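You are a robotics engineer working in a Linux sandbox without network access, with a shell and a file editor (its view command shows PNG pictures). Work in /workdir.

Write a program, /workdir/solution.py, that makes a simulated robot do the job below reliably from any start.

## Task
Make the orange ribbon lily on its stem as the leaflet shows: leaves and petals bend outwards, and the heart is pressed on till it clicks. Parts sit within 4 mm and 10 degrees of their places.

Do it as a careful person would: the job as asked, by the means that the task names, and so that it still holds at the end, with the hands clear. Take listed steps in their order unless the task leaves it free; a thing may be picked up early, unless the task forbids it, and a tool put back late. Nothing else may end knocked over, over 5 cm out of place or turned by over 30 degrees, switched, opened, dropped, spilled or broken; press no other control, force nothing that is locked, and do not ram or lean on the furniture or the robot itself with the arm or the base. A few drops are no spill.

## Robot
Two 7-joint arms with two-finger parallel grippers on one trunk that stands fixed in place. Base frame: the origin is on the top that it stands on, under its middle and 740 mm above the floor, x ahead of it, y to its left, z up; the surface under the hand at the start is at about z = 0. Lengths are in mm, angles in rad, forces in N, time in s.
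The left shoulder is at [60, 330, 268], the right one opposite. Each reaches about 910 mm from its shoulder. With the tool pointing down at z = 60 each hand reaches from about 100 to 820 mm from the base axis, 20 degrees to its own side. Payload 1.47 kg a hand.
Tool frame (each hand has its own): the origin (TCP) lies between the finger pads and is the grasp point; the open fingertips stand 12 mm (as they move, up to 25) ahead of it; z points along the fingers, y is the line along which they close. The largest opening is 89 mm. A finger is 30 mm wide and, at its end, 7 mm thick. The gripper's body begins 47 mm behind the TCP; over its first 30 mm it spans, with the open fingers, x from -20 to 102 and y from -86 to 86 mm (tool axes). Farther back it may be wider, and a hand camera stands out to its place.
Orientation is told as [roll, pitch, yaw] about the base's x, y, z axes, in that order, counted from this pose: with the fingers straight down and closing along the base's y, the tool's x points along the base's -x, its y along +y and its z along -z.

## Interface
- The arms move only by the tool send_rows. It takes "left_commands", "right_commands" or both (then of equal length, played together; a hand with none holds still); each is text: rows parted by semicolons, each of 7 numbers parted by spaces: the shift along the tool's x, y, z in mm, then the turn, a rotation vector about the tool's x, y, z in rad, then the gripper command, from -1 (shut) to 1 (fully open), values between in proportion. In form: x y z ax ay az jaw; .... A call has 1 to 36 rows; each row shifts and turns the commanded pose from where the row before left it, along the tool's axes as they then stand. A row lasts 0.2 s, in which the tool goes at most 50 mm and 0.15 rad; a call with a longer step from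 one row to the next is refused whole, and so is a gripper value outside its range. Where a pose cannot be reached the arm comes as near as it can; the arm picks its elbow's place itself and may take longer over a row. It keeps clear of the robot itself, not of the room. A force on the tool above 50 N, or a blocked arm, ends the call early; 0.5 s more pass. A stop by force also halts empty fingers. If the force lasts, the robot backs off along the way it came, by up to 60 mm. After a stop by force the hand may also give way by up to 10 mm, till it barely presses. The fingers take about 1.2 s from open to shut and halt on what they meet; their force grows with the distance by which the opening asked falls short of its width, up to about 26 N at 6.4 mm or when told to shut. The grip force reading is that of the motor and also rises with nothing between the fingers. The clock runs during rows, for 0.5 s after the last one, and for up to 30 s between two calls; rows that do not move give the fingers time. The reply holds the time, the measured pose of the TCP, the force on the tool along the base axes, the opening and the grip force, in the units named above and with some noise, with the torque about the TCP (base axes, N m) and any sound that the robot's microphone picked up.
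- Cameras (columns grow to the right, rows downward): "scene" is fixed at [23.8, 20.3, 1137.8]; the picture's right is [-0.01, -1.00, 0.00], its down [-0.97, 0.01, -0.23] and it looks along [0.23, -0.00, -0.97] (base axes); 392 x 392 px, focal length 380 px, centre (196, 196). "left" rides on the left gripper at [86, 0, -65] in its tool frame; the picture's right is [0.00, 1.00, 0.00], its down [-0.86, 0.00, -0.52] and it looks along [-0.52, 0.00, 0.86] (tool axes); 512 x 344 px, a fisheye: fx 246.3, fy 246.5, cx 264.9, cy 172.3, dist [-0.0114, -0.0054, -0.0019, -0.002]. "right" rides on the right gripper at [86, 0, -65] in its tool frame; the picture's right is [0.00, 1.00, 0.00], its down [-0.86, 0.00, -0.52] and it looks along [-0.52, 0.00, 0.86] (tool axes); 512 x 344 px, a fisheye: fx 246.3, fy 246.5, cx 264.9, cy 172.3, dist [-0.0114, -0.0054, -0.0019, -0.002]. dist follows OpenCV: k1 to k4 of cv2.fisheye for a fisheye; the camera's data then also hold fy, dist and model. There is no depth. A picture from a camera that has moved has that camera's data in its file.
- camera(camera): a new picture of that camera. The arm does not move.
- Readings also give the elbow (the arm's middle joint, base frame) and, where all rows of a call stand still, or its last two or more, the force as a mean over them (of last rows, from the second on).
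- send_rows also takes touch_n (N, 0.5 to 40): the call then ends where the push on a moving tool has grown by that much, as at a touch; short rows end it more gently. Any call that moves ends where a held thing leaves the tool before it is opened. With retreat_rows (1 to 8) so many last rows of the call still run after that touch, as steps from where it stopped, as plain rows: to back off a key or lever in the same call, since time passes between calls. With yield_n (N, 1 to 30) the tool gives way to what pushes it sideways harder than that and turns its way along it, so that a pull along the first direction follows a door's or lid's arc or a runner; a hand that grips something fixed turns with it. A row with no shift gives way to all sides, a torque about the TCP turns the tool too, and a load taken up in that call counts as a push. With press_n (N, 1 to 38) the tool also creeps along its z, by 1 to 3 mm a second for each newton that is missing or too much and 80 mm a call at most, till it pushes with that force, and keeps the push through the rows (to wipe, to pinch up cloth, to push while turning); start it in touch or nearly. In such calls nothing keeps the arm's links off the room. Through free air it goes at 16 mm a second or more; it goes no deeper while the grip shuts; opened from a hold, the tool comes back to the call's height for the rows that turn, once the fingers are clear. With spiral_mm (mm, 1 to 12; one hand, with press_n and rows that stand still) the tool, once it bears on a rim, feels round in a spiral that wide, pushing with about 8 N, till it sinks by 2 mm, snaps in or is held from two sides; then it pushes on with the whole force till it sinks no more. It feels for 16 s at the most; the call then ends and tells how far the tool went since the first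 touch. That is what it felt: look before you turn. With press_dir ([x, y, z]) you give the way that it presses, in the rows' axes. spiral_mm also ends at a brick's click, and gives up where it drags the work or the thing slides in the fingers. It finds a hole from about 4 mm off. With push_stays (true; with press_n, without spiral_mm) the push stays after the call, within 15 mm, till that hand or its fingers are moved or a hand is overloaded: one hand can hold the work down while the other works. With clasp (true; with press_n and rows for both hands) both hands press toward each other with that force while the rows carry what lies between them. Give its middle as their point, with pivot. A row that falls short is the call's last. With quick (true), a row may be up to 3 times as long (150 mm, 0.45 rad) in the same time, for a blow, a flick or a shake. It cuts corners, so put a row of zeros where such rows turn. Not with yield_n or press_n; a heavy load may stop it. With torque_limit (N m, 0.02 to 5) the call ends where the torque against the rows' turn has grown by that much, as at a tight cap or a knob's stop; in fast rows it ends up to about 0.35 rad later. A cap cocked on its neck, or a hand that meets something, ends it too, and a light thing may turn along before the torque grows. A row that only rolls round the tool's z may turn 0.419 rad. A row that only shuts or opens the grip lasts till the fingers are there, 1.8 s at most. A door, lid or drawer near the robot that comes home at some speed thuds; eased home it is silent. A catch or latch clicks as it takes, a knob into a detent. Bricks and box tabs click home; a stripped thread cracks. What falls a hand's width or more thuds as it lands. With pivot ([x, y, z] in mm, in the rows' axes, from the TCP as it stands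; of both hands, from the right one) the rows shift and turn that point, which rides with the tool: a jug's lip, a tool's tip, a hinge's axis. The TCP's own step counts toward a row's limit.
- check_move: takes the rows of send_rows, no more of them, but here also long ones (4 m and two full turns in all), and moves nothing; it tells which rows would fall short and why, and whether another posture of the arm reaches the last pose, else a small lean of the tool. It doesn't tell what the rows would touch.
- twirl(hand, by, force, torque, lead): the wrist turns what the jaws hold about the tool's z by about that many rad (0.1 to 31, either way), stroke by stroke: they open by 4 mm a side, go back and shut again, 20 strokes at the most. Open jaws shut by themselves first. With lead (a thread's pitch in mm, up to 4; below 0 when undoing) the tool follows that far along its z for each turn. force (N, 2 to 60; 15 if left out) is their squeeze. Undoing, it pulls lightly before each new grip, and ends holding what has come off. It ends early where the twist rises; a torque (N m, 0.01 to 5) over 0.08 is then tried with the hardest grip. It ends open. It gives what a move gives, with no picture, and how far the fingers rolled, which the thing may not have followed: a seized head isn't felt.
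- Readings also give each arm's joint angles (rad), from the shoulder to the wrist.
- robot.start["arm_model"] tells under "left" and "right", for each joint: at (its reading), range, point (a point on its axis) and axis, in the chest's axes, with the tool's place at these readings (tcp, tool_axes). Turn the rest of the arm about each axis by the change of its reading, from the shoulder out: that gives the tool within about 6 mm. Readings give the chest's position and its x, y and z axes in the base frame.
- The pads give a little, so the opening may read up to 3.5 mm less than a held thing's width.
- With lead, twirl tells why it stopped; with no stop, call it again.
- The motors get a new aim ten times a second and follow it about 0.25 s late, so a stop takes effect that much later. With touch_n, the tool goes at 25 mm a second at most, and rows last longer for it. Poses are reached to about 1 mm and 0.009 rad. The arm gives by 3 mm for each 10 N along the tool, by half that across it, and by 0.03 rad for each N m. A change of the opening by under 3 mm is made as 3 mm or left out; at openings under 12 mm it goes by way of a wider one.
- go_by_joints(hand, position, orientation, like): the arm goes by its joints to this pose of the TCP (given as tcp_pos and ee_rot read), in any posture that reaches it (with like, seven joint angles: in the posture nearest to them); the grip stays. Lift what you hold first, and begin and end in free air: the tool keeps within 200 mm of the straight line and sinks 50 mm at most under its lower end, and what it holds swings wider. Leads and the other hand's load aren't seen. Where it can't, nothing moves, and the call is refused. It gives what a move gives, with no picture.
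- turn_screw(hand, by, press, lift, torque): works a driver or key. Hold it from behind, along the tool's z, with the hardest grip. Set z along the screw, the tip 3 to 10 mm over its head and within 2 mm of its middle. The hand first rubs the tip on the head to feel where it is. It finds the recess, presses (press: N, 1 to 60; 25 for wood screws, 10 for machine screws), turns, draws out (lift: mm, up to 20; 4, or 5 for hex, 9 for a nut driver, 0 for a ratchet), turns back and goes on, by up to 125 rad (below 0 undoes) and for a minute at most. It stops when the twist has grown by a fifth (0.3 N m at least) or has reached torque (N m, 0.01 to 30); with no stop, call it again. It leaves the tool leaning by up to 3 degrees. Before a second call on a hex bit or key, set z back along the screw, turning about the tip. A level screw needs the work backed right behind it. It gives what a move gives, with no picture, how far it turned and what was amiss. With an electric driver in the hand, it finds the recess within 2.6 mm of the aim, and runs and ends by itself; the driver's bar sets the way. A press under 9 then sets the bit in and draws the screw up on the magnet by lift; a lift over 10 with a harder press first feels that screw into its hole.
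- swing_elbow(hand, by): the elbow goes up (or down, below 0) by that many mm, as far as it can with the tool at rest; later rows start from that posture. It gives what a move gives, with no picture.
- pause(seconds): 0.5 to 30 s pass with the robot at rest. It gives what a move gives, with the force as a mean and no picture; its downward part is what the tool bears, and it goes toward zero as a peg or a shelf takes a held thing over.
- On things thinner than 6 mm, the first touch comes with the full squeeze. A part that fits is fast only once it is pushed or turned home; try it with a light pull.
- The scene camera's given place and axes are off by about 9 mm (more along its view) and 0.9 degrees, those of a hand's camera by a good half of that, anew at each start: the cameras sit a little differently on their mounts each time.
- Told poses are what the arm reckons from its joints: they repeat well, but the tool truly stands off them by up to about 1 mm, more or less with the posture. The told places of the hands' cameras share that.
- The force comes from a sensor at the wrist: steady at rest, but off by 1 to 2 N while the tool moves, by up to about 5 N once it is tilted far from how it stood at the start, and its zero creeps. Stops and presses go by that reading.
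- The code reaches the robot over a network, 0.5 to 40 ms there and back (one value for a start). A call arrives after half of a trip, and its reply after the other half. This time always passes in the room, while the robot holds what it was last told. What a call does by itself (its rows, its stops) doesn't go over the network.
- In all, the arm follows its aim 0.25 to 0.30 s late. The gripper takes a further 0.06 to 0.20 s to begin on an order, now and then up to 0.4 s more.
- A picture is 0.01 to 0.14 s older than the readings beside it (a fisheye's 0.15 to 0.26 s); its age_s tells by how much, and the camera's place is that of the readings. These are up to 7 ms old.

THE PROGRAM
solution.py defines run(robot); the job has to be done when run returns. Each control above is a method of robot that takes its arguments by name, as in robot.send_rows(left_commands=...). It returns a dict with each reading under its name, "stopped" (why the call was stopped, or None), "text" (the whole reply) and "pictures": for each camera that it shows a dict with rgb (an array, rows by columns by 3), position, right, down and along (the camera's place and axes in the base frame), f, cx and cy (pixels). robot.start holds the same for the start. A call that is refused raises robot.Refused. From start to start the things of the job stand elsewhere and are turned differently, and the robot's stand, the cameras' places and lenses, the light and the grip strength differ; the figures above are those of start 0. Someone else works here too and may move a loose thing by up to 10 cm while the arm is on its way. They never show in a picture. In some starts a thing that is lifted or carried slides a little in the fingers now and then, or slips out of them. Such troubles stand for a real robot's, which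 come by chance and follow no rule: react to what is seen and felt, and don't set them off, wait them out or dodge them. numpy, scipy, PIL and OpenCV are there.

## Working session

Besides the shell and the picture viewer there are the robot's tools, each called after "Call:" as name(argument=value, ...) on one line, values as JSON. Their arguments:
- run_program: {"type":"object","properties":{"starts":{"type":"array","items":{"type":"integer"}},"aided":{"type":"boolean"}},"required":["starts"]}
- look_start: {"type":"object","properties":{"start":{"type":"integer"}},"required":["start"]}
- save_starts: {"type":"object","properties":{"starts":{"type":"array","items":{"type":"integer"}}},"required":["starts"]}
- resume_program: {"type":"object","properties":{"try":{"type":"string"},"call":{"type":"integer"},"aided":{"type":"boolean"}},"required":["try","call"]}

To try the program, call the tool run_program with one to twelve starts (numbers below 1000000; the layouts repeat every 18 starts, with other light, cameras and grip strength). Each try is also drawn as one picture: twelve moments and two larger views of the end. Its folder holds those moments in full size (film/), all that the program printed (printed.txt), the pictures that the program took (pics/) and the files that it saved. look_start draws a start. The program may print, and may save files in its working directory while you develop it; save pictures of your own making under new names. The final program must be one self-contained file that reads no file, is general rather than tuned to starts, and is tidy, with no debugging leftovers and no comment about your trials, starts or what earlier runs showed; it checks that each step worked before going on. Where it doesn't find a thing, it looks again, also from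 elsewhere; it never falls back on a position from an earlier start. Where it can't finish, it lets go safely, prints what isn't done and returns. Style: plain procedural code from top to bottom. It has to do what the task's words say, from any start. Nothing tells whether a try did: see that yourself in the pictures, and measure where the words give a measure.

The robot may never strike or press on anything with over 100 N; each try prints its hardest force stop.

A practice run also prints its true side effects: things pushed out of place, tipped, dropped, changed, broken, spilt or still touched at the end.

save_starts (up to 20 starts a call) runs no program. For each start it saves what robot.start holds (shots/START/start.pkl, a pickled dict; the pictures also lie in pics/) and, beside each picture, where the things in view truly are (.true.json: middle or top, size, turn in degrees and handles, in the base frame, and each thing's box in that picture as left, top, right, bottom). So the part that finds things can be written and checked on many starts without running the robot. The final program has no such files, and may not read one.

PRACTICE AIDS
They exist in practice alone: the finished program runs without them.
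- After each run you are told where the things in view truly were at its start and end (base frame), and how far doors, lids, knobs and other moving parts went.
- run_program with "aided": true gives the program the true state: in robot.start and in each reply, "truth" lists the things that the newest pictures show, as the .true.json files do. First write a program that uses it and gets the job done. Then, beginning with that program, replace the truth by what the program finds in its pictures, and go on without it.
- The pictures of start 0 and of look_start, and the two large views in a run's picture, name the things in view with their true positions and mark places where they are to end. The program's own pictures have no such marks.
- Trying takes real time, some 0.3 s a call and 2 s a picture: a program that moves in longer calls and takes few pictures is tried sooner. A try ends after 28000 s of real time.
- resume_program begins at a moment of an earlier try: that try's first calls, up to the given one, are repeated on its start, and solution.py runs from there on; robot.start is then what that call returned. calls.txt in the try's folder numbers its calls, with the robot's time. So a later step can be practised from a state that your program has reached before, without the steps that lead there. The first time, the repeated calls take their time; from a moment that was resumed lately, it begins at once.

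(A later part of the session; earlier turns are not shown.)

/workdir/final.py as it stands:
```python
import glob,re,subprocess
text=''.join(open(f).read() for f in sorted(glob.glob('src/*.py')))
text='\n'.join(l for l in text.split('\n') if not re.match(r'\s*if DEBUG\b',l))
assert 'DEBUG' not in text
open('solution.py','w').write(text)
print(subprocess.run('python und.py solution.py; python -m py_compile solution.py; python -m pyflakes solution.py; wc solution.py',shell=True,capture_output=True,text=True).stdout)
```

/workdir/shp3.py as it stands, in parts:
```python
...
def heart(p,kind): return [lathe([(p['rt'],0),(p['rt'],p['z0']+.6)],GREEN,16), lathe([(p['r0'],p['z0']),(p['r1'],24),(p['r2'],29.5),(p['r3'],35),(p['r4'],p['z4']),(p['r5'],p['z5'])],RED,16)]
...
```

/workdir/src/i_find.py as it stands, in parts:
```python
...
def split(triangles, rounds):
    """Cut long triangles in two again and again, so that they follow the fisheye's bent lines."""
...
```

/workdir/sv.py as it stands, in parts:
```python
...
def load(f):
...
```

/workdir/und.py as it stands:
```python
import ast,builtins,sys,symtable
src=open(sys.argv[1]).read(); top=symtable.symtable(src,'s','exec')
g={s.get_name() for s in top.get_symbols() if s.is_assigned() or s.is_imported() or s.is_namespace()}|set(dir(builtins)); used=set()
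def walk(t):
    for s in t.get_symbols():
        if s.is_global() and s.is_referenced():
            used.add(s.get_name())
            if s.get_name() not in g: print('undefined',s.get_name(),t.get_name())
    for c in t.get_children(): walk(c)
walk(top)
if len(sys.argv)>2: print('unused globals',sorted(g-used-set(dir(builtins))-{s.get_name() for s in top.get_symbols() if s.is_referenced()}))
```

```bash
cd /workdir && sed -n 1,226p src/i_find.py | grep -v "if DEBUG"; sed -n 30,84p src/c_shapes.py
```

```text
# ---------------------------------------------------------------- finding things

THINGS = []
FREE = (20, 20, 20, 10, 10, 10)
HELD = (15, 15, 15, 5, 5, 5)
FLAT = (0.03, 0.03, 10, 10, 10, 2)


def agreement(views, masks, points, within=520):
    """For each point, the share of the views that show it in which it lies on their mask."""
    hits, shown = np.zeros(points.shape[:-1]), np.zeros(points.shape[:-1])
    for view, mask in zip(views, masks):
        index = pixel_index(view, points)
        clear = view["open"][index] & (np.linalg.norm(points - view["camera"][:3, 3], axis=-1) < within)
        hits += clear * mask[index]
        shown += clear
    return hits / np.maximum(shown, 2)


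def level_grid(height, step):
    return np.dstack(np.broadcast_arrays(np.arange(-40, 900, step)[:, None], np.arange(-900, 900, step), float(height)))


def best_views(views, point, count):
    """The nearest views that show the point freely."""
    around = point + 12 * np.vstack([np.eye(3), -np.eye(3)])
    showing = [view for view in views if view["open"][pixel_index(view, around)].all()]
    return sorted(showing, key=lambda view: np.linalg.norm(view["camera"][:3, 3] - point))[:count]


def channels(view):
    return cv2.GaussianBlur(view["rgb"], (0, 0), 1).transpose(2, 0, 1)


def merit_of(thing):
    return thing["merit"]


def best_fit(candidates, views, reaches, give, standing=()):
    """Fit each candidate, and return the one whose edges are found best."""
    for thing in candidates:
        seen = fit([thing], [dict(view) for view in views], reaches, [give], standing)
        found, sought = seen.sum((0, 1))
        thing.update(support=support(seen), sought=sought, merit=1.5 * found - 0.5 * sought)
    return max(candidates, key=merit_of)


def find_pot(views):
    """The pot, found by its soil and its rim, and turned so that its sockets and the parts on it lie on their paints."""
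    grid = level_grid(42, 4)
    soil = agreement(views, [(g > r - 4) & (b < 0.8 * g) & (g < 150) for r, g, b in map(channels, views)], grid)
    clay = agreement(views, [view["paint"][..., CLAY] > 0.5 for view in views], grid)
    radius = 4 * np.hypot(*np.mgrid[-16:17, -16:17])
    disc, rim = radius < 54, abs(radius - 59.5) < 2.5
    filled = cv2.filter2D(soil, -1, disc / disc.sum()) + cv2.filter2D(clay - soil, -1, rim / rim.sum())
    centre = grid.reshape(-1, 3)[filled.argmax()]
    views = best_views(views, centre + 20 * Z, 6)
    if len(views) < 2:
        return None
    pot = best_fit([thing_at("pot", pose(centre * (1, 1, 0)))], views, (8, 5, 3), (0.03, 0.03, 0.03, 10, 10, 2))
    sockets = np.array([(x, y, 0) for x in (-2.5, 0, 2.5) for y in (-5, 0, 5)])
    groups = [(np.vstack([sockets + p for p in ((20, 0, 52), (-20, 0, 52), (0, 8, 84), (0, -8, 84))]), GREEN)]
    seated = [dict(thing, T=inverse(the("pot")["T"]) @ thing["T"]) for thing in at_home() if thing["kind"] != "pot"]
    groups += [(sample_points(thing), thing["shape"]["colour"]) for thing in seated]
    turned = np.array([pot["T"] @ spin(Z, yaw) for yaw in range(360)])
    score = sum(agreement(views, [view["paint"][..., paint] for view in views], np.array([apply(T, points) for T in turned])).mean(1)
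                for points, paint in groups)
    yaw = np.argmax(score + 0.15 * turned[:, :3, 0] @ the("pot")["T"][:3, 0] if seated else score)
    seated = [dict(thing, T=turned[yaw] @ thing["T"]) for thing in seated]
    pot = best_fit([thing_at("pot", turned[yaw] @ spin(Z, more)) for more in (-8, 0, 8)], views, (3, 2, 2, 1.5), FLAT, seated)
    return pot if pot["support"] > 0.4 else None


def find_racks(views):
    step = 3
    grid = level_grid(RACK_HEIGHT, step)
    masks = [(np.abs(r - b) < 0.17 * g) & (g > 70) & (g < 190) for r, g, b in map(channels, views)]
    wood = agreement(views, [wooden(view) for view in views], grid)
    grey = agreement(views, masks, grid) - 2 * wood
    offsets = np.dstack(np.meshgrid(*[np.arange(-195, 196, step)] * 2, 0, indexing="ij")).reshape(131, 131, 3)
    scores, yaws = [], np.arange(-45, 45, 3)
    for yaw in yaws:
        beyond = (np.abs(apply(spin(Z, -yaw), offsets)[..., :2]) - RACK_HALF).max(2)
        top, border = beyond < 0, (beyond > 8) & (beyond < 25)
        scores.append(cv2.filter2D(grey, -1, top / top.sum()) + cv2.filter2D(wood, -1, border / border.sum()))
    scores, racks = np.array(scores), []
    while len(racks) < 2 and scores.max() > 1.1:
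        k, row, column = np.unravel_index(scores.argmax(), scores.shape)
        centre = grid[row, column] * (1, 1, 0)
        scores[:, np.linalg.norm(grid - centre, axis=2) < 220] = 0
        near = best_views(views, centre, 7)
        T = best_fit([thing_at("wide rack", pose(centre) @ spin(Z, yaws[k]))], near, (8, 5, 3, 2), FLAT)["T"]
        kinds = [kind for kind in RACK_SLOTS if not racks or kind != racks[0]["kind"]]
        candidates = [thing_at(kind, T @ spin(Z, yaw)) for kind in kinds for yaw in (0, 180)]
        racks.append(best_fit(candidates, near, (2, 1.5), FLAT))
    return racks


def wooden(view):
    r, g, b = channels(view)
    return (r > 120) & (b < 0.8 * r) & (b > 0.45 * r) & (g > 0.76 * r) & (g < 0.94 * r)


def find_furniture(views, spots):
    """Mark as solids the leaflet, which is the plane with the most spots on it, and the wall right behind it."""
    grid = level_grid(0, 10)
    wood = agreement(views, [wooden(view) for view in views], grid, 700) > 0.5
    back = grid[wood.sum(1) > 15][-1, 0, 0] + 5
    spots = spots[box_distance(spots, (300, -500, 25), (back, 500, 330)) < 0]
    trios = spots[np.random.default_rng(0).integers(len(spots), size=(200, 3))]
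    normals = unit(np.cross(trios[:, 1] - trios[:, 0], trios[:, 2] - trios[:, 0]))
    on = (np.abs(np.sum((spots - trios[:, :1]) * normals[:, None], 2)) < 3) & normals.any(1)[:, None]
    printed = spots[on[on.sum(1).argmax()]]
    normal = np.linalg.svd(printed - printed.mean(0), full_matrices=False)[2][2]
    board = frame(printed.mean(0), normal * np.sign(normal[2]), Z)
    printed = apply(inverse(board), printed)
    across = np.arange(-400, 401, 2)
    foot = apply(board, across[:, None] * Y + X * (12 - board[2, 3]) / board[2, 0])
    runs = ndimage.label(agreement(views, [~wooden(view) for view in views], foot, 700) > 0.8)[0]
    width = np.r_[across[(runs == runs[len(runs) // 2]) & (runs > 0)], np.percentile(printed[:, 1], (1, 99))]
    top = np.percentile(printed[:, 0], 99) + 35
    SOLIDS["leaflet"] = board, (-300, width.min() - 3, -250), (top, width.max() + 3, 3), 0
    SOLIDS["wall"] = pose(), (min(back, apply(board, top * X)[0] + 40), -2000, -100), (2000, 2000, 2000), 0


def find_clutter(spots):
    """Mark as solids the heaps of spots above the top that belong to nothing known."""
    spots = spots[(spots[:, 2] > 18) & (spots[:, 2] < 300) & (spots[:, 0] > -40)]
    spots = spots[solid_distance(spots, [*FIXED, "wall", "leaflet"]) > 30]
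    spots = spots[cKDTree([middle_of(thing)[:2] for thing in THINGS]).query(spots[:, :2])[0] > 100]
    spots = spots[cKDTree(spots).query_ball_point(spots, 40, return_length=True) > 3]
    while len(spots):
        heap = np.linalg.norm((spots - spots[0])[:, :2], axis=1) < 120
        SOLIDS[f"clutter {len(spots)}"] = pose(), spots[heap].min(0) * (1, 1, 0) - 55, spots[heap].max(0) + (55, 55, 35), 0
        spots = spots[~heap]


def telling_pixels(view, things):
    """The pixels that neither the gripper nor one of these known things accounts for. Parts may lie on a rack or the soil."""
    triangles = [apply(thing["T"], thing["shape"]["V"])[thing["shape"]["F"]] for thing in things]
    for k, thing in enumerate(things):
        normal = thing["shape"]["normal"] @ thing["T"][:3, :3].T
        facing = np.sum(normal * (view["camera"][:3, 3] - triangles[k][:, 0]), 1) > 0
        if thing["kind"] in RACK_SLOTS:
            triangles[k] = split(triangles[k][facing & (np.abs(normal[:, 2]) < 0.5)], 5)
        elif thing["kind"] == "pot":
            triangles[k] = triangles[k][facing & (np.abs(thing["shape"]["centroid"][:, 2] - SOIL) > 0.1)]
    return view["open"] & ~silhouette(view, np.concatenate([np.zeros((0, 3, 3)), *triangles]), 1)


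def split(triangles, rounds):
    """Cut long triangles in two again and again, so that they follow the fisheye's bent lines."""
    for _ in range(rounds):
        longest = np.linalg.norm(triangles - np.roll(triangles, -1, 1), axis=2).argmax(1)
        a, b, c = (triangles[np.arange(len(triangles)), (longest + k) % 3] for k in range(3))
        triangles = np.concatenate([np.stack([a, (a + b) / 2, c], 1), np.stack([(a + b) / 2, b, c], 1)])
    return triangles


def painted_cells(views, masks, low, high, size=3):
    """The middles of the cells of space within a box that lie on the masks of at least two views."""
    cells = [np.zeros(0, int)]
    for view, mask in zip(views, masks):
        ways = rays(view, np.argwhere(mask)[:, ::-1]).astype(np.float32)
        eye = view["camera"][:3, 3]
        depths = np.arange(max(60, box_distance(eye, low, high)), 520, size, dtype=np.float32)
        points = (eye + ways * depths[:, None, None]).reshape(-1, 3)
        inside = np.round(points[np.all((points > low) & (points < high), 1)] / size).astype(int) + 500
        cells.append(np.unique(np.ravel_multi_index(inside.T, (1000,) * 3)))
    cells, counts = np.unique(np.concatenate(cells), return_counts=True)
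    return (np.column_stack(np.unravel_index(cells[counts > 1], (1000,) * 3)) - 500.0) * size


def coverage(shape, views, maps, centres, turns):
    """For many poses of a mesh, the area in pixels that has its paint in the pictures, less the area that hasn't."""
    spots = shape["patches"]
    points = centres[:, None] + (spots["points"] - spots["points"].mean(0)) @ turns.transpose(0, 2, 1)
    normals = spots["normal"] @ turns.transpose(0, 2, 1)
    total = 0
    for view, image in zip(views, maps):
        sight = centres.mean(0) - view["camera"][:3, 3]
        area = (np.abs(normals @ unit(sight)) + 0.2 * np.linalg.norm(spots["normal"], axis=1)) * (view["focal"][0] / np.linalg.norm(sight)) ** 2
        total = total + np.sum(area * image[(*pixel_index(view, points), spots["paint"])], 1)
    return total


def nudged(centres, turns, spread, lever, generator):
    """Thirty variants of each pose; the first is the pose itself."""
    nudges = generator.normal(0, spread, (len(centres), 30, 6)) * (np.arange(30) > 0)[:, None]
    return centres[:, None] + nudges[..., :3], turn(lever * nudges[..., 3:].reshape(-1, 3)).reshape(-1, 30, 3, 3) @ turns[:, None]


def guesses(kind, views, centre, maps, stray):
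    """Distinct poses of a part that cover its paint in the pictures well, with their coverage. Its middle is sought at a
    point, or as far round it as it may stray."""
    shape, generator = SHAPES[kind], np.random.default_rng(0)
    turns = Rotation.random((1500 if kind in BLADES else 300) * (1 + stray), random_state=0).as_matrix()
    centres = centre + generator.normal(0, stray / 2, (len(turns), 3))
    score = np.concatenate([coverage(shape, views, maps[0], centres[k::1 + stray], turns[k::1 + stray])[:, None]
                            for k in range(1 + stray)], 1).ravel()
    chosen = []
    for k in np.argsort(-score)[:200 + 20 * stray]:
        if len(chosen) < 14 + stray and all(differ(kind, turns[k], turns[j]) > 30 for j in chosen):
            chosen.append(k)
    turns, centres, rows = turns[chosen], centres[chosen], np.arange(len(chosen))
    for level, spread in ((0, 5), (0, 4), (0, 3), (1, 2), (1, 1.5), (1, 1), (1, 0.7)):
        centres, turns = nudged(centres, turns, spread, 0.035, generator)
        score = coverage(shape, views, maps[level], centres.reshape(-1, 3), turns.reshape(-1, 3, 3)).reshape(-1, 30)
        best = score.argmax(1)
        centres, turns, score = centres[rows, best], turns[rows, best], score[rows, best]
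    chosen = []
    for k in np.argsort(-score):
        if len(chosen) < 4 + stray / 5 and all(differ(kind, turns[k], turns[j]) > 25 for j in chosen):
            chosen.append(k)
    pivot = shape["patches"]["points"].mean(0)
    return [(score[k], thing_at(kind, pose(centres[k], turns[k]) @ pose(-pivot))) for k in chosen]


def differ(kind, A, B):
    """The angle in degrees between two turns of a part; for round parts only their axes count."""
    cosine = (np.trace(A.T @ B) - 1) / 2 if kind in BLADES else A[:, 2] @ B[:, 2]
    return np.degrees(np.arccos(np.clip(cosine, -1, 1)))


    length, root, tip, widths = BLADES[kind]
    root, tip = np.radians([root, tip])
    angle = root + (tip - root) * along
    radius = length / (tip - root)
    half = CubicSpline(STATIONS, widths)(along)
    cup = 0.26 * half * np.abs(across) ** 1.8
    x = radius * (np.cos(root) - np.cos(angle)) - cup * np.cos(angle)
    z = radius * (np.sin(angle) - np.sin(root)) + cup * np.sin(angle) + 18.3
    return np.stack(np.broadcast_arrays(x, half * across, z), -1)


def blade_pieces(kind):
    paint = GREEN if "leaf" in kind else RED
    along = (1 - np.cos(np.linspace(0, np.pi, 19))) / 4 + np.linspace(0, 0.5, 19)
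    collar = [polygon(size, z, 12) * (2.0, 3.7, 1) for size, z in ((1, TAB), (1, 17.7), (0.4, 19.9))]
    return [loft(blade_point(kind, along[:, None], np.linspace(-1, 1, 7)), paint, False),
            loft(collar, paint), box((-1.2, -3, 0), (1.2, 3, TAB), GREEN)]


def ring_pieces(kind):
    radius, count, distance, hole = RINGS[kind]
    phase = 0.5 if count == 6 else 0
    top = RING_HEIGHT + 0.05
    pieces = [lathe([(radius - 2.3, 0), (radius, 3.1), (radius, RING_HEIGHT)], GREEN, 36),
              mark(polygon(hole, top, count, phase)), mark(polygon(hole, -0.05, count, phase)[::-1])]
    return pieces + [placed(spin(Z, 360 / count * k), mark(oblong(distance, 0, 1.95, 3.8, top))) for k in range(count)]


def pot_pieces():
    pieces = [lathe([(53, 0), (62, 34.5), (62, 44.3), (56.8, 44.3), (56.8, SOIL)], CLAY, 48),
              lathe([(2.9, SOIL), (2.9, 127.3), (7, 133.9), (7, SHOULDER)], GREEN, 16),
              lathe([(4.65, SHOULDER), (4.65, 147.3)], GREEN, 6, 0.5),
              lathe([(3.75, 147.3), (3.75, PIN_FOOT)], GREEN, 4, 0.5),
              lathe([(2, PIN_FOOT), (2, PIN_TOP - 1), (1.2, PIN_TOP)], PLAIN, 12)]
    for angle in range(0, 360, 90):
        r, bottom, top = SOCKETS[angle % 180]
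        pieces += [placed(spin(Z, angle), piece) for piece in
                   (box((r - 4.5, -6.15, bottom), (r + 4.5, 6.15, top)), mark(oblong(r, 0, 1.95, 3.75, top + 0.05)))]
    return pieces


def rack_pieces(kind):
    top = RACK_HEIGHT + 0.05
    pieces = [loft([oblong(0, 0, *RACK_HALF, z) for z in (0, RACK_HEIGHT)], PLAIN)]
    pieces += [mark(oblong(x, y, 1.9, 3.9, top)) for x, y in RACK_SLOTS[kind]]
    return pieces + [mark(polygon(5.8, top, 16) + (*RACK_HOLE, 0))] * (kind == "mixed rack")


def patches(shape, count=64):
    """A mesh cut down to a few spots of equal area, with their normals and paints."""
    corners = shape["V"][shape["F"]]
    area = np.linalg.norm(np.cross(corners[:, 1] - corners[:, 0], corners[:, 2] - corners[:, 0]), axis=1) / 2
    area *= shape["paint"] != PLAIN
    face = np.searchsorted(np.cumsum(area), (np.arange(count) + 0.5) / count * area.sum())
    shares = np.random.default_rng(0).dirichlet((2, 2, 2), count)
```

```bash
cd /workdir && python - <<'E'
s=open('src/a_math.py').read()
if not s.startswith('"""'):
    s='''"""Make the orange ribbon lily in the leaflet's order: leaves, rings, wide petals, upright petals, heart.

The hand cameras are calibrated on a first look over the top, and meshes of the things are fitted to the edges in
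their pictures. Each part is taken, passed to the other hand if its grip doesn't suit, measured over its seat, lowered
in by feel and checked. The heart is pressed on till it clicks, and the whole flower is inspected from all round.
"""
'''+s
    open('src/a_math.py','w').write(s)
E
python final.py; python und.py solution.py u; awk 'length>135' solution.py | wc -l; grep -n "open(\|import os\|pickle\|note(" solution.py; tail -22 solution.py; cp solution.py sol042.py
```

```text
  2643  16756 131543 solution.py

unused globals ['run']
6
            press_home(the("heart"))
        else:
            STATE["checked"] = inspect()
        attempts = 0 if len(still_to_do()) < fewest else attempts + 1
        fewest = min(fewest, len(still_to_do()))
        STATE["stale"] |= attempts % 6 == 5


def run(robot):
    begin(robot)
    build_shapes()
    build_grasps()
    try:
        if get_bearings():
            work()
    except robot.Refused as refusal:
        print(f"The robot refused a call: {refusal}")
    for hand in HANDS:
        if STATE[hand]["load"]:
            lay_down(hand)
        park(hand)
    print("Not done: " + ", ".join(still_to_do()) if still_to_do() else "The lily is finished.")
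```

Call:
run_program(starts=[64,65,66,67,68,69,70])

```text
start 64: the program ran to its end; ended at 2398 s after 1464 calls; force stops 0; side effects: none; picture: runs/042_start64/film.png
truly, at the start (base frame, mm): flower pot middle [360.0, 23.0, 86.0], turned -176.0 degrees; long satin leaf middle [226.0, -181.0, 13.0], turned -43.0 degrees; long satin leaf middle [427.0, -221.0, 41.0], turned 0.0 degrees; short satin leaf middle [417.0, -279.0, 25.0], turned 0.0 degrees; short satin leaf middle [384.0, -77.0, 3.0], turned -7.0 degrees; large petal ring middle [392.0, 458.0, 7.0], turned -3.0 degrees; wide satin petal middle [119.0, 192.0, 1.0], turned 50.0 degrees; wide satin petal middle [329.0, 242.0, 30.0], turned -135.0 degrees; wide satin petal middle [109.0, -101.0, 1.0], turned -114.0 degrees; wide satin petal middle [240.0, 144.0, 1.0], turned 143.0 degrees; wide satin petal middle [585.0, 354.0, 1.0], turned -105.0 degrees; wide satin petal middle [163.0, 458.0, 1.0], turned -172.0 degrees; small petal ring middle [474.0, 354.0, 21.0], turned -137.0 degrees; upright satin petal middle [262.0, -438.0, 2.0], turned -169.0 degrees; upright satin petal middle [323.0, -221.0, 38.0], turned 0.0 degrees; upright satin petal middle [323.0, -279.0, 38.0], turned 0.0 degrees
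truly, at the end (base frame, mm): flower pot middle [360.0, 23.0, 86.0], turned -176.0 degrees; long satin leaf middle [412.0, 26.0, 80.0], turned 4.0 degrees; long satin leaf middle [308.0, 20.0, 80.0], turned -176.0 degrees; short satin leaf middle [362.0, -6.0, 96.0], turned -86.0 degrees; short satin leaf middle [358.0, 52.0, 96.0], turned 94.0 degrees; large petal ring middle [360.0, 23.0, 142.0], turned -57.0 degrees; wide satin petal middle [406.0, 25.0, 163.0], turned 3.0 degrees; wide satin petal middle [332.0, 231.0, 30.0], turned -133.0 degrees; wide satin petal middle [336.0, 62.0, 163.0], turned 123.0 degrees; wide satin petal middle [385.0, -15.0, 163.0], turned -57.0 degrees; wide satin petal middle [315.0, 21.0, 163.0], turned -177.0 degrees; wide satin petal middle [340.0, -18.0, 163.0], turned -117.0 degrees; small petal ring middle [360.0, 23.0, 155.0], turned 93.0 degrees; upright satin petal middle [262.0, -438.0, 2.0], turned -169.0 degrees; upright satin petal middle [323.0, -221.0, 38.0], turned 0.0 degrees; upright satin petal middle [323.0, -279.0, 38.0], turned 0.0 degrees
The wide petal holds fast, and is left where it is.
The wide petal holds fast, and is left where it is.
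The wide petal holds fast, and is left where it is.
The wide petal holds fast, and is left where it is.
The wide petal holds fast, and is left where it is.
Looking everything over, with 6 parts still to put on.
The wide petal holds fast, and is left where it is.
The wide petal holds fast, and is left where it is.
The wide petal holds fast, and is left where it is.
Not done: wide petal, upright petal, upright petal, upright petal, upright petal, heart, press the heart home, check the flower

start 65: the program ran to its end; ended at 2765 s after 1679 calls; force stops 0; side effects: none; picture: runs/042_start65/film.png
truly, at the start (base frame, mm): flower pot middle [316.0, 152.0, 86.0], turned 170.0 degrees; long satin leaf middle [439.0, 6.0, 2.0], turned -152.0 degrees; long satin leaf middle [417.0, -133.0, 41.0], turned 1.0 degrees; short satin leaf middle [408.0, -191.0, 25.0], turned 1.0 degrees; short satin leaf middle [510.0, -274.0, 3.0], turned 70.0 degrees; large petal ring middle [219.0, 410.0, 18.0], turned -160.0 degrees; wide satin petal middle [271.0, 528.0, 8.0], turned -65.0 degrees; wide satin petal middle [347.0, 410.0, 29.0], turned 0.0 degrees; wide satin petal middle [442.0, 250.0, 1.0], turned 161.0 degrees; wide satin petal middle [472.0, 405.0, 8.0], turned -164.0 degrees; wide satin petal middle [625.0, 477.0, 1.0], turned 110.0 degrees; wide satin petal middle [432.0, 335.0, 29.0], turned 0.0 degrees; small petal ring middle [188.0, 275.0, 7.0], turned -97.0 degrees; upright satin petal middle [149.0, 52.0, 2.0], turned 1.0 degrees; upright satin petal middle [312.0, -135.0, 38.0], turned 1.0 degrees; upright satin petal middle [313.0, -193.0, 38.0], turned 1.0 degrees
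truly, at the end (base frame, mm): flower pot middle [316.0, 152.0, 86.0], turned 170.0 degrees; long satin leaf middle [367.0, 143.0, 80.0], turned -10.0 degrees; long satin leaf middle [265.0, 160.0, 80.0], turned 170.0 degrees; short satin leaf middle [321.0, 180.0, 96.0], turned 80.0 degrees; short satin leaf middle [311.0, 123.0, 96.0], turned -100.0 degrees; large petal ring middle [316.0, 151.0, 142.0], turned -66.0 degrees; wide satin petal middle [334.0, 110.0, 163.0], turned -66.0 degrees; wide satin petal middle [361.0, 147.0, 163.0], turned -6.0 degrees; wide satin petal middle [271.0, 156.0, 163.0], turned 174.0 degrees; wide satin petal middle [343.0, 188.0, 163.0], turned 54.0 degrees; wide satin petal middle [290.0, 114.0, 163.0], turned -126.0 degrees; wide satin petal middle [297.0, 193.0, 163.0], turned 114.0 degrees; small petal ring middle [316.0, 151.0, 155.0], turned -9.0 degrees; upright satin petal middle [335.0, 165.0, 185.0], turned 36.0 degrees; upright satin petal middle [303.0, 170.0, 185.0], turned 126.0 degrees; upright satin petal middle [330.0, 133.0, 185.0], turned -54.0 degrees
The lily is finished.

start 66: the program ran to its end; ended at 4660 s after 2571 calls; force stops 0; side effects: none; picture: runs/042_start66/film.png
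truly, at the start (base frame, mm): flower pot middle [317.0, 91.0, 86.0], turned -32.0 degrees; long satin leaf middle [393.0, -303.0, 2.0], turned 59.0 degrees; long satin leaf middle [425.0, -139.0, 41.0], turned 0.0 degrees; short satin leaf middle [415.0, -197.0, 25.0], turned 0.0 degrees; short satin leaf middle [506.0, -228.0, 3.0], turned -46.0 degrees; large petal ring middle [239.0, 325.0, 21.0], turned 161.0 degrees; wide satin petal middle [158.0, 491.0, 1.0], turned -1.0 degrees; wide satin petal middle [347.0, 390.0, 30.0], turned 0.0 degrees; wide satin petal middle [452.0, 221.0, 1.0], turned 4.0 degrees; wide satin petal middle [324.0, 217.0, 1.0], turned -134.0 degrees; wide satin petal middle [181.0, 260.0, 1.0], turned -176.0 degrees; wide satin petal middle [462.0, 546.0, 1.0], turned -155.0 degrees; small petal ring middle [159.0, 203.0, 7.0], turned 78.0 degrees; upright satin petal middle [441.0, 1.0, 2.0], turned 4.0 degrees; upright satin petal middle [320.0, -139.0, 38.0], turned 0.0 degrees; upright satin petal middle [320.0, -197.0, 38.0], turned 0.0 degrees
truly, at the end (base frame, mm): flower pot middle [317.0, 91.0, 86.0], turned -32.0 degrees; long satin leaf middle [273.0, 119.0, 80.0], turned 148.0 degrees; long satin leaf middle [361.0, 63.0, 80.0], turned -32.0 degrees; short satin leaf middle [302.0, 67.0, 96.0], turned -122.0 degrees; short satin leaf middle [333.0, 116.0, 96.0], turned 58.0 degrees; large petal ring middle [318.0, 92.0, 142.0], turned -92.0 degrees; wide satin petal middle [278.0, 69.0, 163.0], turned -152.0 degrees; wide satin petal middle [358.0, 113.0, 163.0], turned 28.0 degrees; wide satin petal middle [319.0, 137.0, 163.0], turned 88.0 degrees; wide satin petal middle [356.0, 68.0, 163.0], turned -32.0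 degrees; wide satin petal middle [316.0, 46.0, 163.0], turned -92.0 degrees; wide satin petal middle [279.0, 116.0, 163.0], turned 148.0 degrees; small petal ring middle [318.0, 91.0, 155.0], turned 59.0 degrees; upright satin petal middle [312.0, 114.0, 185.0], turned 104.0 degrees; upright satin petal middle [323.0, 69.0, 185.0], turned -76.0 degrees; upright satin petal middle [340.0, 97.0, 185.0], turned 14.0 degrees
The upright petal has slipped out of the fingers.
Looking everything over, with 2 parts still to put on.
Looking everything over, with 2 parts still to put on.
The lily is finished.

start 67: the program ran to its end; ended at 2798 s after 1721 calls; force stops 0; side effects: none; picture: runs/042_start67/film.png
truly, at the start (base frame, mm): flower pot middle [324.0, -83.0, 86.0], turned -79.0 degrees; long satin leaf middle [77.0, -138.0, 2.0], turned 15.0 degrees; long satin leaf middle [421.0, -329.0, 41.0], turned 1.0 degrees; short satin leaf middle [412.0, -387.0, 25.0], turned 1.0 degrees; short satin leaf middle [512.0, -507.0, 3.0], turned 33.0 degrees; large petal ring middle [337.0, 86.0, 7.0], turned 173.0 degrees; wide satin petal middle [462.0, 320.0, 8.0], turned -156.0 degrees; wide satin petal middle [322.0, 228.0, 30.0], turned -8.0 degrees; wide satin petal middle [572.0, 187.0, 1.0], turned -69.0 degrees; wide satin petal middle [241.0, 49.0, 1.0], turned 39.0 degrees; wide satin petal middle [471.0, -15.0, 1.0], turned -41.0 degrees; wide satin petal middle [313.0, 340.0, 8.0], turned -131.0 degrees; small petal ring middle [237.0, 375.0, 7.0], turned 98.0 degrees; upright satin petal middle [353.0, -516.0, 2.0], turned -22.0 degrees; upright satin petal middle [317.0, -330.0, 38.0], turned 1.0 degrees; upright satin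 petal middle [317.0, -388.0, 38.0], turned 1.0 degrees
truly, at the end (base frame, mm): flower pot middle [324.0, -83.0, 86.0], turned -79.0 degrees; long satin leaf middle [314.0, -32.0, 80.0], turned 101.0 degrees; long satin leaf middle [333.0, -135.0, 80.0], turned -79.0 degrees; short satin leaf middle [295.0, -88.0, 96.0], turned -169.0 degrees; short satin leaf middle [353.0, -78.0, 96.0], turned 11.0 degrees; large petal ring middle [324.0, -83.0, 142.0], turned 159.0 degrees; wide satin petal middle [359.0, -54.0, 163.0], turned 39.0 degrees; wide satin petal middle [288.0, -112.0, 163.0], turned -141.0 degrees; wide satin petal middle [367.0, -99.0, 163.0], turned -21.0 degrees; wide satin petal middle [331.0, -128.0, 163.0], turned -81.0 degrees; wide satin petal middle [317.0, -38.0, 163.0], turned 99.0 degrees; wide satin petal middle [282.0, -66.0, 163.0], turned 159.0 degrees; small petal ring middle [324.0, -83.0, 155.0], turned 101.0 degrees; upright satin petal middle [337.0, -64.0, 185.0], turned 56.0 degrees; upright satin petal middle [305.0, -70.0, 185.0], turned 146.0 degrees; upright satin petal middle [343.0, -96.0, 185.0], turned -34.0 degrees
The lily is finished.

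start 68: the program ran to its end; ended at 3730 s after 2193 calls; force stops 1, the hardest at 50 N; side effects: none; picture: runs/042_start68/film.png
truly, at the start (base frame, mm): flower pot middle [320.0, 20.0, 86.0], turned -90.0 degrees; long satin leaf middle [197.0, -66.0, 2.0], turned -120.0 degrees; long satin leaf middle [427.0, -221.0, 41.0], turned 0.0 degrees; short satin leaf middle [417.0, -279.0, 25.0], turned 0.0 degrees; short satin leaf middle [360.0, -448.0, 3.0], turned 93.0 degrees; large petal ring middle [448.0, 178.0, 21.0], turned -140.0 degrees; wide satin petal middle [172.0, 200.0, 1.0], turned -15.0 degrees; wide satin petal middle [347.0, 290.0, 30.0], turned 0.0 degrees; wide satin petal middle [362.0, 457.0, 1.0], turned 159.0 degrees; wide satin petal middle [289.0, 147.0, 8.0], turned 70.0 degrees; wide satin petal middle [201.0, 103.0, 1.0], turned -15.0 degrees; wide satin petal middle [201.0, 337.0, 1.0], turned 73.0 degrees; small petal ring middle [251.0, 436.0, 7.0], turned 151.0 degrees; upright satin petal middle [89.0, -202.0, 2.0], turned 48.0 degrees; upright satin petal middle [323.0, -221.0, 38.0], turned 0.0 degrees; upright satin petal middle [323.0, -279.0, 38.0], turned 0.0 degrees
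truly, at the end (base frame, mm): flower pot middle [320.0, 20.0, 86.0], turned -90.0 degrees; long satin leaf middle [320.0, 72.0, 80.0], turned 90.0 degrees; long satin leaf middle [320.0, -32.0, 80.0], turned -90.0 degrees; short satin leaf middle [349.0, 20.0, 96.0], turned 0.0 degrees; short satin leaf middle [291.0, 20.0, 96.0], turned -180.0 degrees; large petal ring middle [320.0, 20.0, 142.0], turned 151.0 degrees; wide satin petal middle [319.0, 66.0, 163.0], turned 91.0 degrees; wide satin petal middle [280.0, 42.0, 163.0], turned 151.0 degrees; wide satin petal middle [360.0, -2.0, 163.0], turned -29.0 degrees; wide satin petal middle [359.0, 44.0, 163.0], turned 31.0 degrees; wide satin petal middle [281.0, -4.0, 163.0], turned -149.0 degrees; wide satin petal middle [321.0, -25.0, 163.0], turned -89.0 degrees; small petal ring middle [320.0, 20.0, 155.0], turned 91.0 degrees; upright satin petal middle [336.0, 4.0, 185.0], turned -44.0 degrees; upright satin petal middle [304.0, 4.0, 185.0], turned -134.0 degrees; upright satin petal middle [336.0, 37.0, 185.0], turned 46.0 degrees
Looking everything over, with 13 parts still to put on.
The wide petal has slipped out of the fingers.
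Looking everything over, with 10 parts still to put on.
The wide petal has slipped out of the fingers.
The lily is finished.

start 69: the program ran to its end; ended at 2742 s after 1681 calls; force stops 0; side effects: none; picture: runs/042_start69/film.png
truly, at the start (base frame, mm): flower pot middle [320.0, 70.0, 86.0], turned -90.0 degrees; long satin leaf middle [484.0, -78.0, 2.0], turned 149.0 degrees; long satin leaf middle [427.0, -171.0, 41.0], turned 0.0 degrees; short satin leaf middle [417.0, -229.0, 25.0], turned 0.0 degrees; short satin leaf middle [67.0, -55.0, 3.0], turned 177.0 degrees; large petal ring middle [275.0, 279.0, 21.0], turned -49.0 degrees; wide satin petal middle [430.0, 448.0, 8.0], turned -24.0 degrees; wide satin petal middle [347.0, 340.0, 30.0], turned 0.0 degrees; wide satin petal middle [191.0, 169.0, 1.0], turned 115.0 degrees; wide satin petal middle [488.0, 248.0, 8.0], turned 97.0 degrees; wide satin petal middle [80.0, 160.0, 1.0], turned 25.0 degrees; wide satin petal middle [394.0, 182.0, 1.0], turned 31.0 degrees; small petal ring middle [209.0, 471.0, 7.0], turned -39.0 degrees; upright satin petal middle [289.0, 189.0, 2.0], turned 71.0 degrees; upright satin petal middle [323.0, -171.0, 38.0], turned 0.0 degrees; upright satin petal middle [323.0, -229.0, 38.0], turned 0.0 degrees
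truly, at the end (base frame, mm): flower pot middle [320.0, 70.0, 86.0], turned -90.0 degrees; long satin leaf middle [320.0, 122.0, 80.0], turned 90.0 degrees; long satin leaf middle [320.0, 18.0, 80.0], turned -90.0 degrees; short satin leaf middle [349.0, 70.0, 96.0], turned 0.0 degrees; short satin leaf middle [291.0, 70.0, 96.0], turned 180.0 degrees; large petal ring middle [320.0, 70.0, 142.0], turned 89.0 degrees; wide satin petal middle [280.0, 48.0, 163.0], turned -151.0 degrees; wide satin petal middle [359.0, 46.0, 163.0], turned -31.0 degrees; wide satin petal middle [319.0, 24.0, 163.0], turned -91.0 degrees; wide satin petal middle [321.0, 115.0, 163.0], turned 89.0 degrees; wide satin petal middle [280.0, 93.0, 163.0], turned 149.0 degrees; wide satin petal middle [360.0, 91.0, 163.0], turned 29.0 degrees; small petal ring middle [320.0, 70.0, 155.0], turned -1.0 degrees; upright satin petal middle [336.0, 53.0, 185.0], turned -46.0 degrees; upright satin petal middle [304.0, 54.0, 185.0], turned -136.0 degrees; upright satin petal middle [337.0, 86.0, 185.0], turned 44.0 degrees
The lily is finished.

start 70: the program ran to its end; ended at 2832 s after 1714 calls; force stops 0; side effects: none; picture: runs/042_start70/film.png
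truly, at the start (base frame, mm): flower pot middle [330.0, 62.0, 86.0], turned -86.0 degrees; long satin leaf middle [147.0, -195.0, 2.0], turned -75.0 degrees; long satin leaf middle [377.0, -171.0, 41.0], turned 0.0 degrees; short satin leaf middle [367.0, -229.0, 25.0], turned 0.0 degrees; short satin leaf middle [288.0, -408.0, 3.0], turned 157.0 degrees; large petal ring middle [165.0, 471.0, 14.0], turned 100.0 degrees; wide satin petal middle [531.0, 393.0, 1.0], turned 67.0 degrees; wide satin petal middle [297.0, 340.0, 29.0], turned 0.0 degrees; wide satin petal middle [107.0, 196.0, 1.0], turned 68.0 degrees; wide satin petal middle [363.0, 527.0, 1.0], turned -135.0 degrees; wide satin petal middle [454.0, 462.0, 1.0], turned -53.0 degrees; wide satin petal middle [335.0, 179.0, 1.0], turned -166.0 degrees; small petal ring middle [384.0, 390.0, 21.0], turned 178.0 degrees; upright satin petal middle [92.0, -62.0, 2.0], turned 156.0 degrees; upright satin petal middle [273.0, -171.0, 38.0], turned 0.0 degrees; upright satin petal middle [273.0, -229.0, 38.0], turned 0.0 degrees
truly, at the end (base frame, mm): flower pot middle [330.0, 62.0, 86.0], turned -86.0 degrees; long satin leaf middle [327.0, 114.0, 80.0], turned 94.0 degrees; long satin leaf middle [334.0, 10.0, 80.0], turned -86.0 degrees; short satin leaf middle [359.0, 64.0, 96.0], turned 4.0 degrees; short satin leaf middle [301.0, 60.0, 96.0], turned -176.0 degrees; large petal ring middle [330.0, 62.0, 142.0], turned -144.0 degrees; wide satin petal middle [335.0, 16.0, 163.0], turned -84.0 degrees; wide satin petal middle [367.0, 89.0, 163.0], turned 36.0 degrees; wide satin petal middle [372.0, 43.0, 163.0], turned -24.0 degrees; wide satin petal middle [324.0, 107.0, 163.0], turned 96.0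 degrees; wide satin petal middle [289.0, 80.0, 163.0], turned 156.0 degrees; wide satin petal middle [293.0, 35.0, 163.0], turned -144.0 degrees; small petal ring middle [330.0, 62.0, 155.0], turned -84.0 degrees; upright satin petal middle [345.0, 79.0, 185.0], turned 51.0 degrees; upright satin petal middle [348.0, 47.0, 185.0], turned -39.0 degrees; upright satin petal middle [312.0, 76.0, 185.0], turned 141.0 degrees
The lily is finished.
```

```bash
cd /workdir && cmp solution.py sol042.py && ls runs/042_start65 runs/042_start65/film && python -c "
from PIL import Image
im=Image.open('runs/042_start65/film.png'); print(im.size)
"; for s in 64 65 66 67 68 69 70; do echo == $s; cat runs/042_start$s/printed.txt | uniq -c | tail -5; done
```

```text
runs/042_start65:
calls.txt
film
film.png
pics
printed.txt
solution.py

runs/042_start65/film:
00_0s.png
01_52s.png
02_98s.png
03_259s.png
04_401s.png
05_627s.png
06_903s.png
07_1113s.png
08_1381s.png
09_1883s.png
10_2318s.png
11_2765s.png
(1280, 1000)
== 64
      5 The wide petal holds fast, and is left where it is.
      1 Looking everything over, with 6 parts still to put on.
      3 The wide petal holds fast, and is left where it is.
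      1 Not done: wide petal, upright petal, upright petal, upright petal, upright petal, heart, press the heart home, check the flower
== 65
      1 The lily is finished.
== 66
      1 The upright petal has slipped out of the fingers.
      2 Looking everything over, with 2 parts still to put on.
      1 The lily is finished.
== 67
      1 The lily is finished.
== 68
      1 Looking everything over, with 13 parts still to put on.
      1 The wide petal has slipped out of the fingers.
      1 Looking everything over, with 10 parts still to put on.
      1 The wide petal has slipped out of the fingers.
      1 The lily is finished.
== 69
      1 The lily is finished.
== 70
      1 The lily is finished.
```

View /workdir/runs/042_start64/film.png

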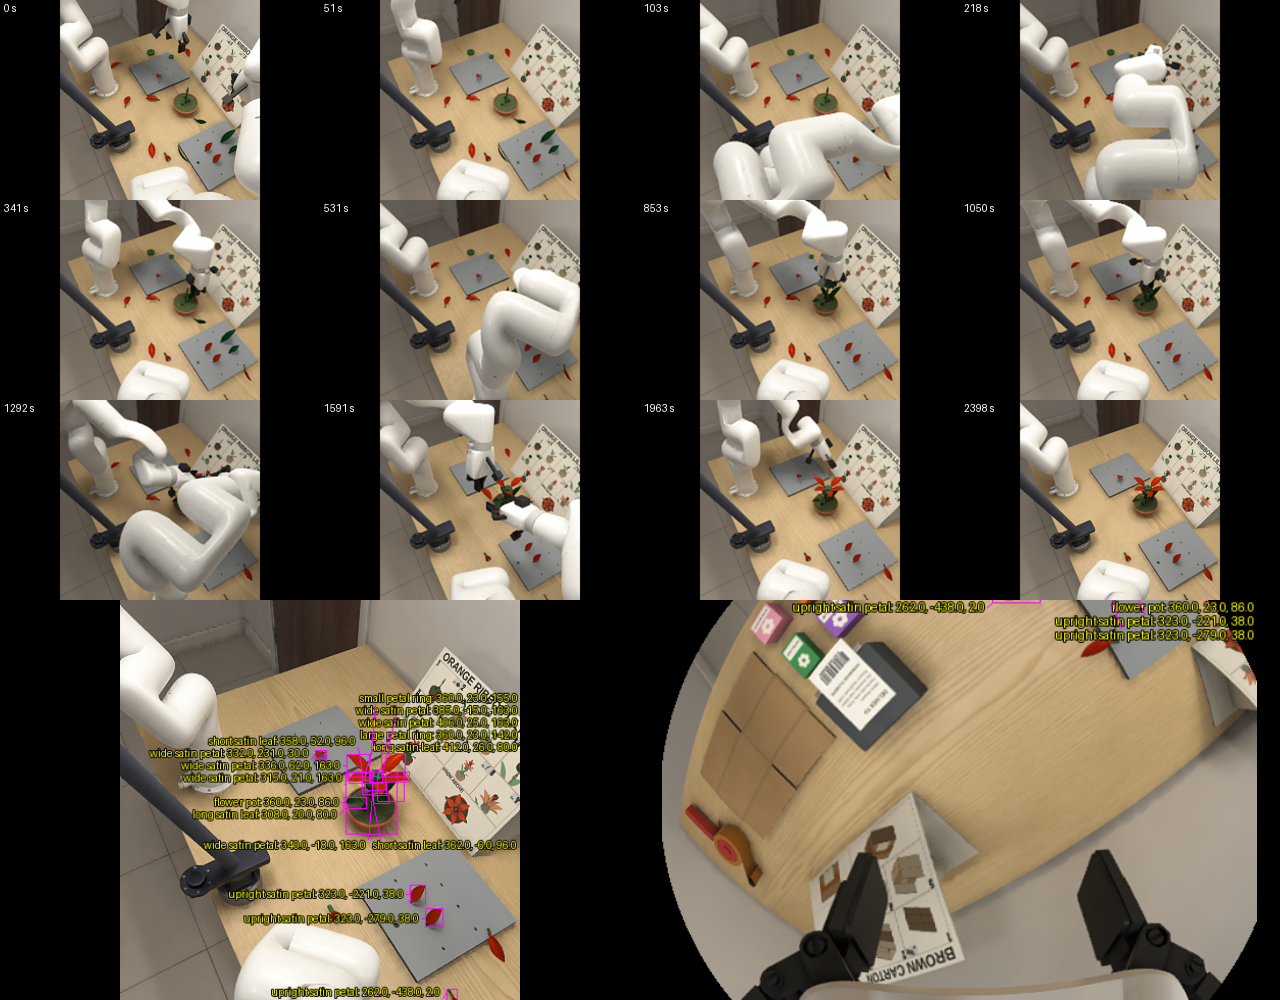

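```bash
cd /workdir && cat > fv.py <<'E'
import sys,glob,json,numpy as np,cv2
from PIL import Image,ImageDraw
# fv.py RUN start:x,y ... -> close views of the finished flower from the last pictures
run=sys.argv[1]; rows=[]
for a in sys.argv[2:]:
    s,xy=a.split(':'); p=np.array([*map(float,xy.split(',')),165.])
    fs=sorted(glob.glob(f'runs/{run}_start{s}/pics/*.png'),key=lambda f:int(f.split('/')[-1].split('_')[0]))[-6:]
    row=[]
    for f in fs:
        c=json.load(open(f[:-4]+'.json')); d=p-np.array(c['position']); P=np.array([d@c['right'],d@c['down'],d@c['along']])
        r=np.hypot(*P[:2]); u=P[:2]/r*np.arctan2(r,P[2])*c['f']+(c['cx'],c['cy']); h=70*c['f']/np.linalg.norm(d)
        row.append(Image.open(f).convert('RGB').crop(tuple(int(v) for v in (u[0]-h,u[1]-h,u[0]+h,u[1]+h))).resize((230,230),Image.LANCZOS))
    ImageDraw.Draw(row[0]).text((4,4),s,fill='blue'); rows.append(row)
o=Image.new('RGB',(6*230,230*len(rows)))
for j,row in enumerate(rows):
    for i,im in enumerate(row): o.paste(im,(i*230,j*230))
o.save('v/a.png')
E
python fv.py 042 65:316,152 66:317,91 67:324,-83 68:320,20 69:320,70 70:330,62
```

```text
(no output)
```

View /workdir/v/a.png

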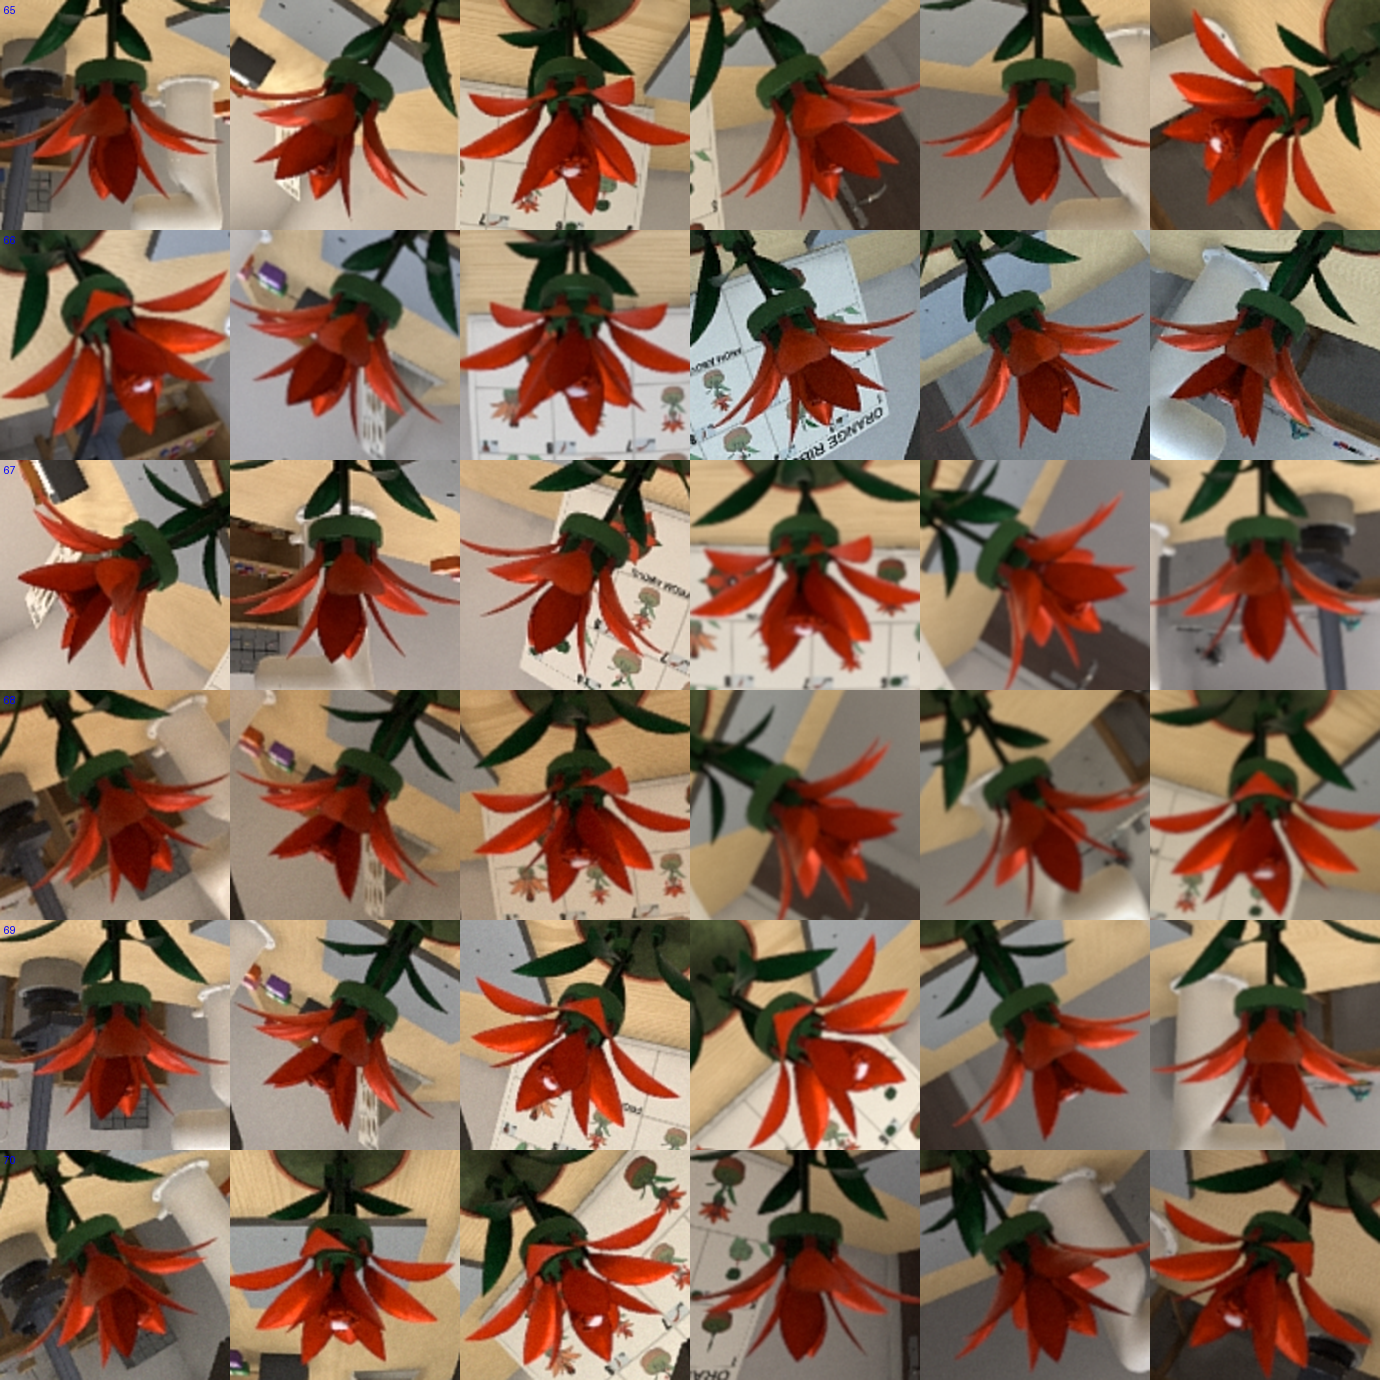

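```bash
cd /workdir && cat > pv.py <<'E'
import sys,glob,json,numpy as np
from PIL import Image,ImageDraw
# pv.py RUN start x,y,z half_mm maxdist count [from] -> crops round a point through a try
run,s=sys.argv[1:3]; p=np.array([*map(float,sys.argv[3].split(','))]); half,far,count=map(float,sys.argv[4:7]); first=int(sys.argv[7]) if len(sys.argv)>7 else 0
last=int(sys.argv[8]) if len(sys.argv)>8 else 99999
out=[]
for f in sorted(glob.glob(f'runs/{run}_start{s}/pics/*.png'),key=lambda f:int(f.split('/')[-1].split('_')[0])):
    n=int(f.split('/')[-1].split('_')[0])
    if 'scene' in f or not first<=n<=last: continue
    c=json.load(open(f[:-4]+'.json')); d=p-np.array(c['position']); P=np.array([d@c['right'],d@c['down'],d@c['along']])
    r=np.hypot(*P[:2]); a=np.arctan2(r,P[2])
    if a>0.55 or np.linalg.norm(d)>far: continue
    u=P[:2]/r*a*c['f']+(c['cx'],c['cy']); h=half*c['f']/np.linalg.norm(d)
    im=Image.open(f).convert('RGB').crop(tuple(int(v) for v in (u[0]-h,u[1]-h,u[0]+h,u[1]+h))).resize((300,300),Image.LANCZOS)
    ImageDraw.Draw(im).text((4,4),str(n),fill='blue'); out.append(im)
print(len(out)); out=[out[int(k)] for k in np.unique(np.linspace(0,len(out)-1,int(count)).round())]
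o=Image.new('RGB',(1200,300*((len(out)+3)//4)))
for i,im in enumerate(out): o.paste(im,(i%4*300,i//4*300))
o.save('v/a.png')
E
python pv.py 042 64 345,252,18 55 230 12; python -c "
from PIL import Image
import glob
fs=sorted(glob.glob('runs/042_start64/film/*.png'))
o=Image.new('RGB',(1200,600))
for k,f in enumerate((fs[1],fs[-1])): o.paste(Image.open(f).crop((240,80,400,240)).resize((600,600),Image.LANCZOS),(k*600,0))
o.save('v/b.png')
"
```

```text
32
```

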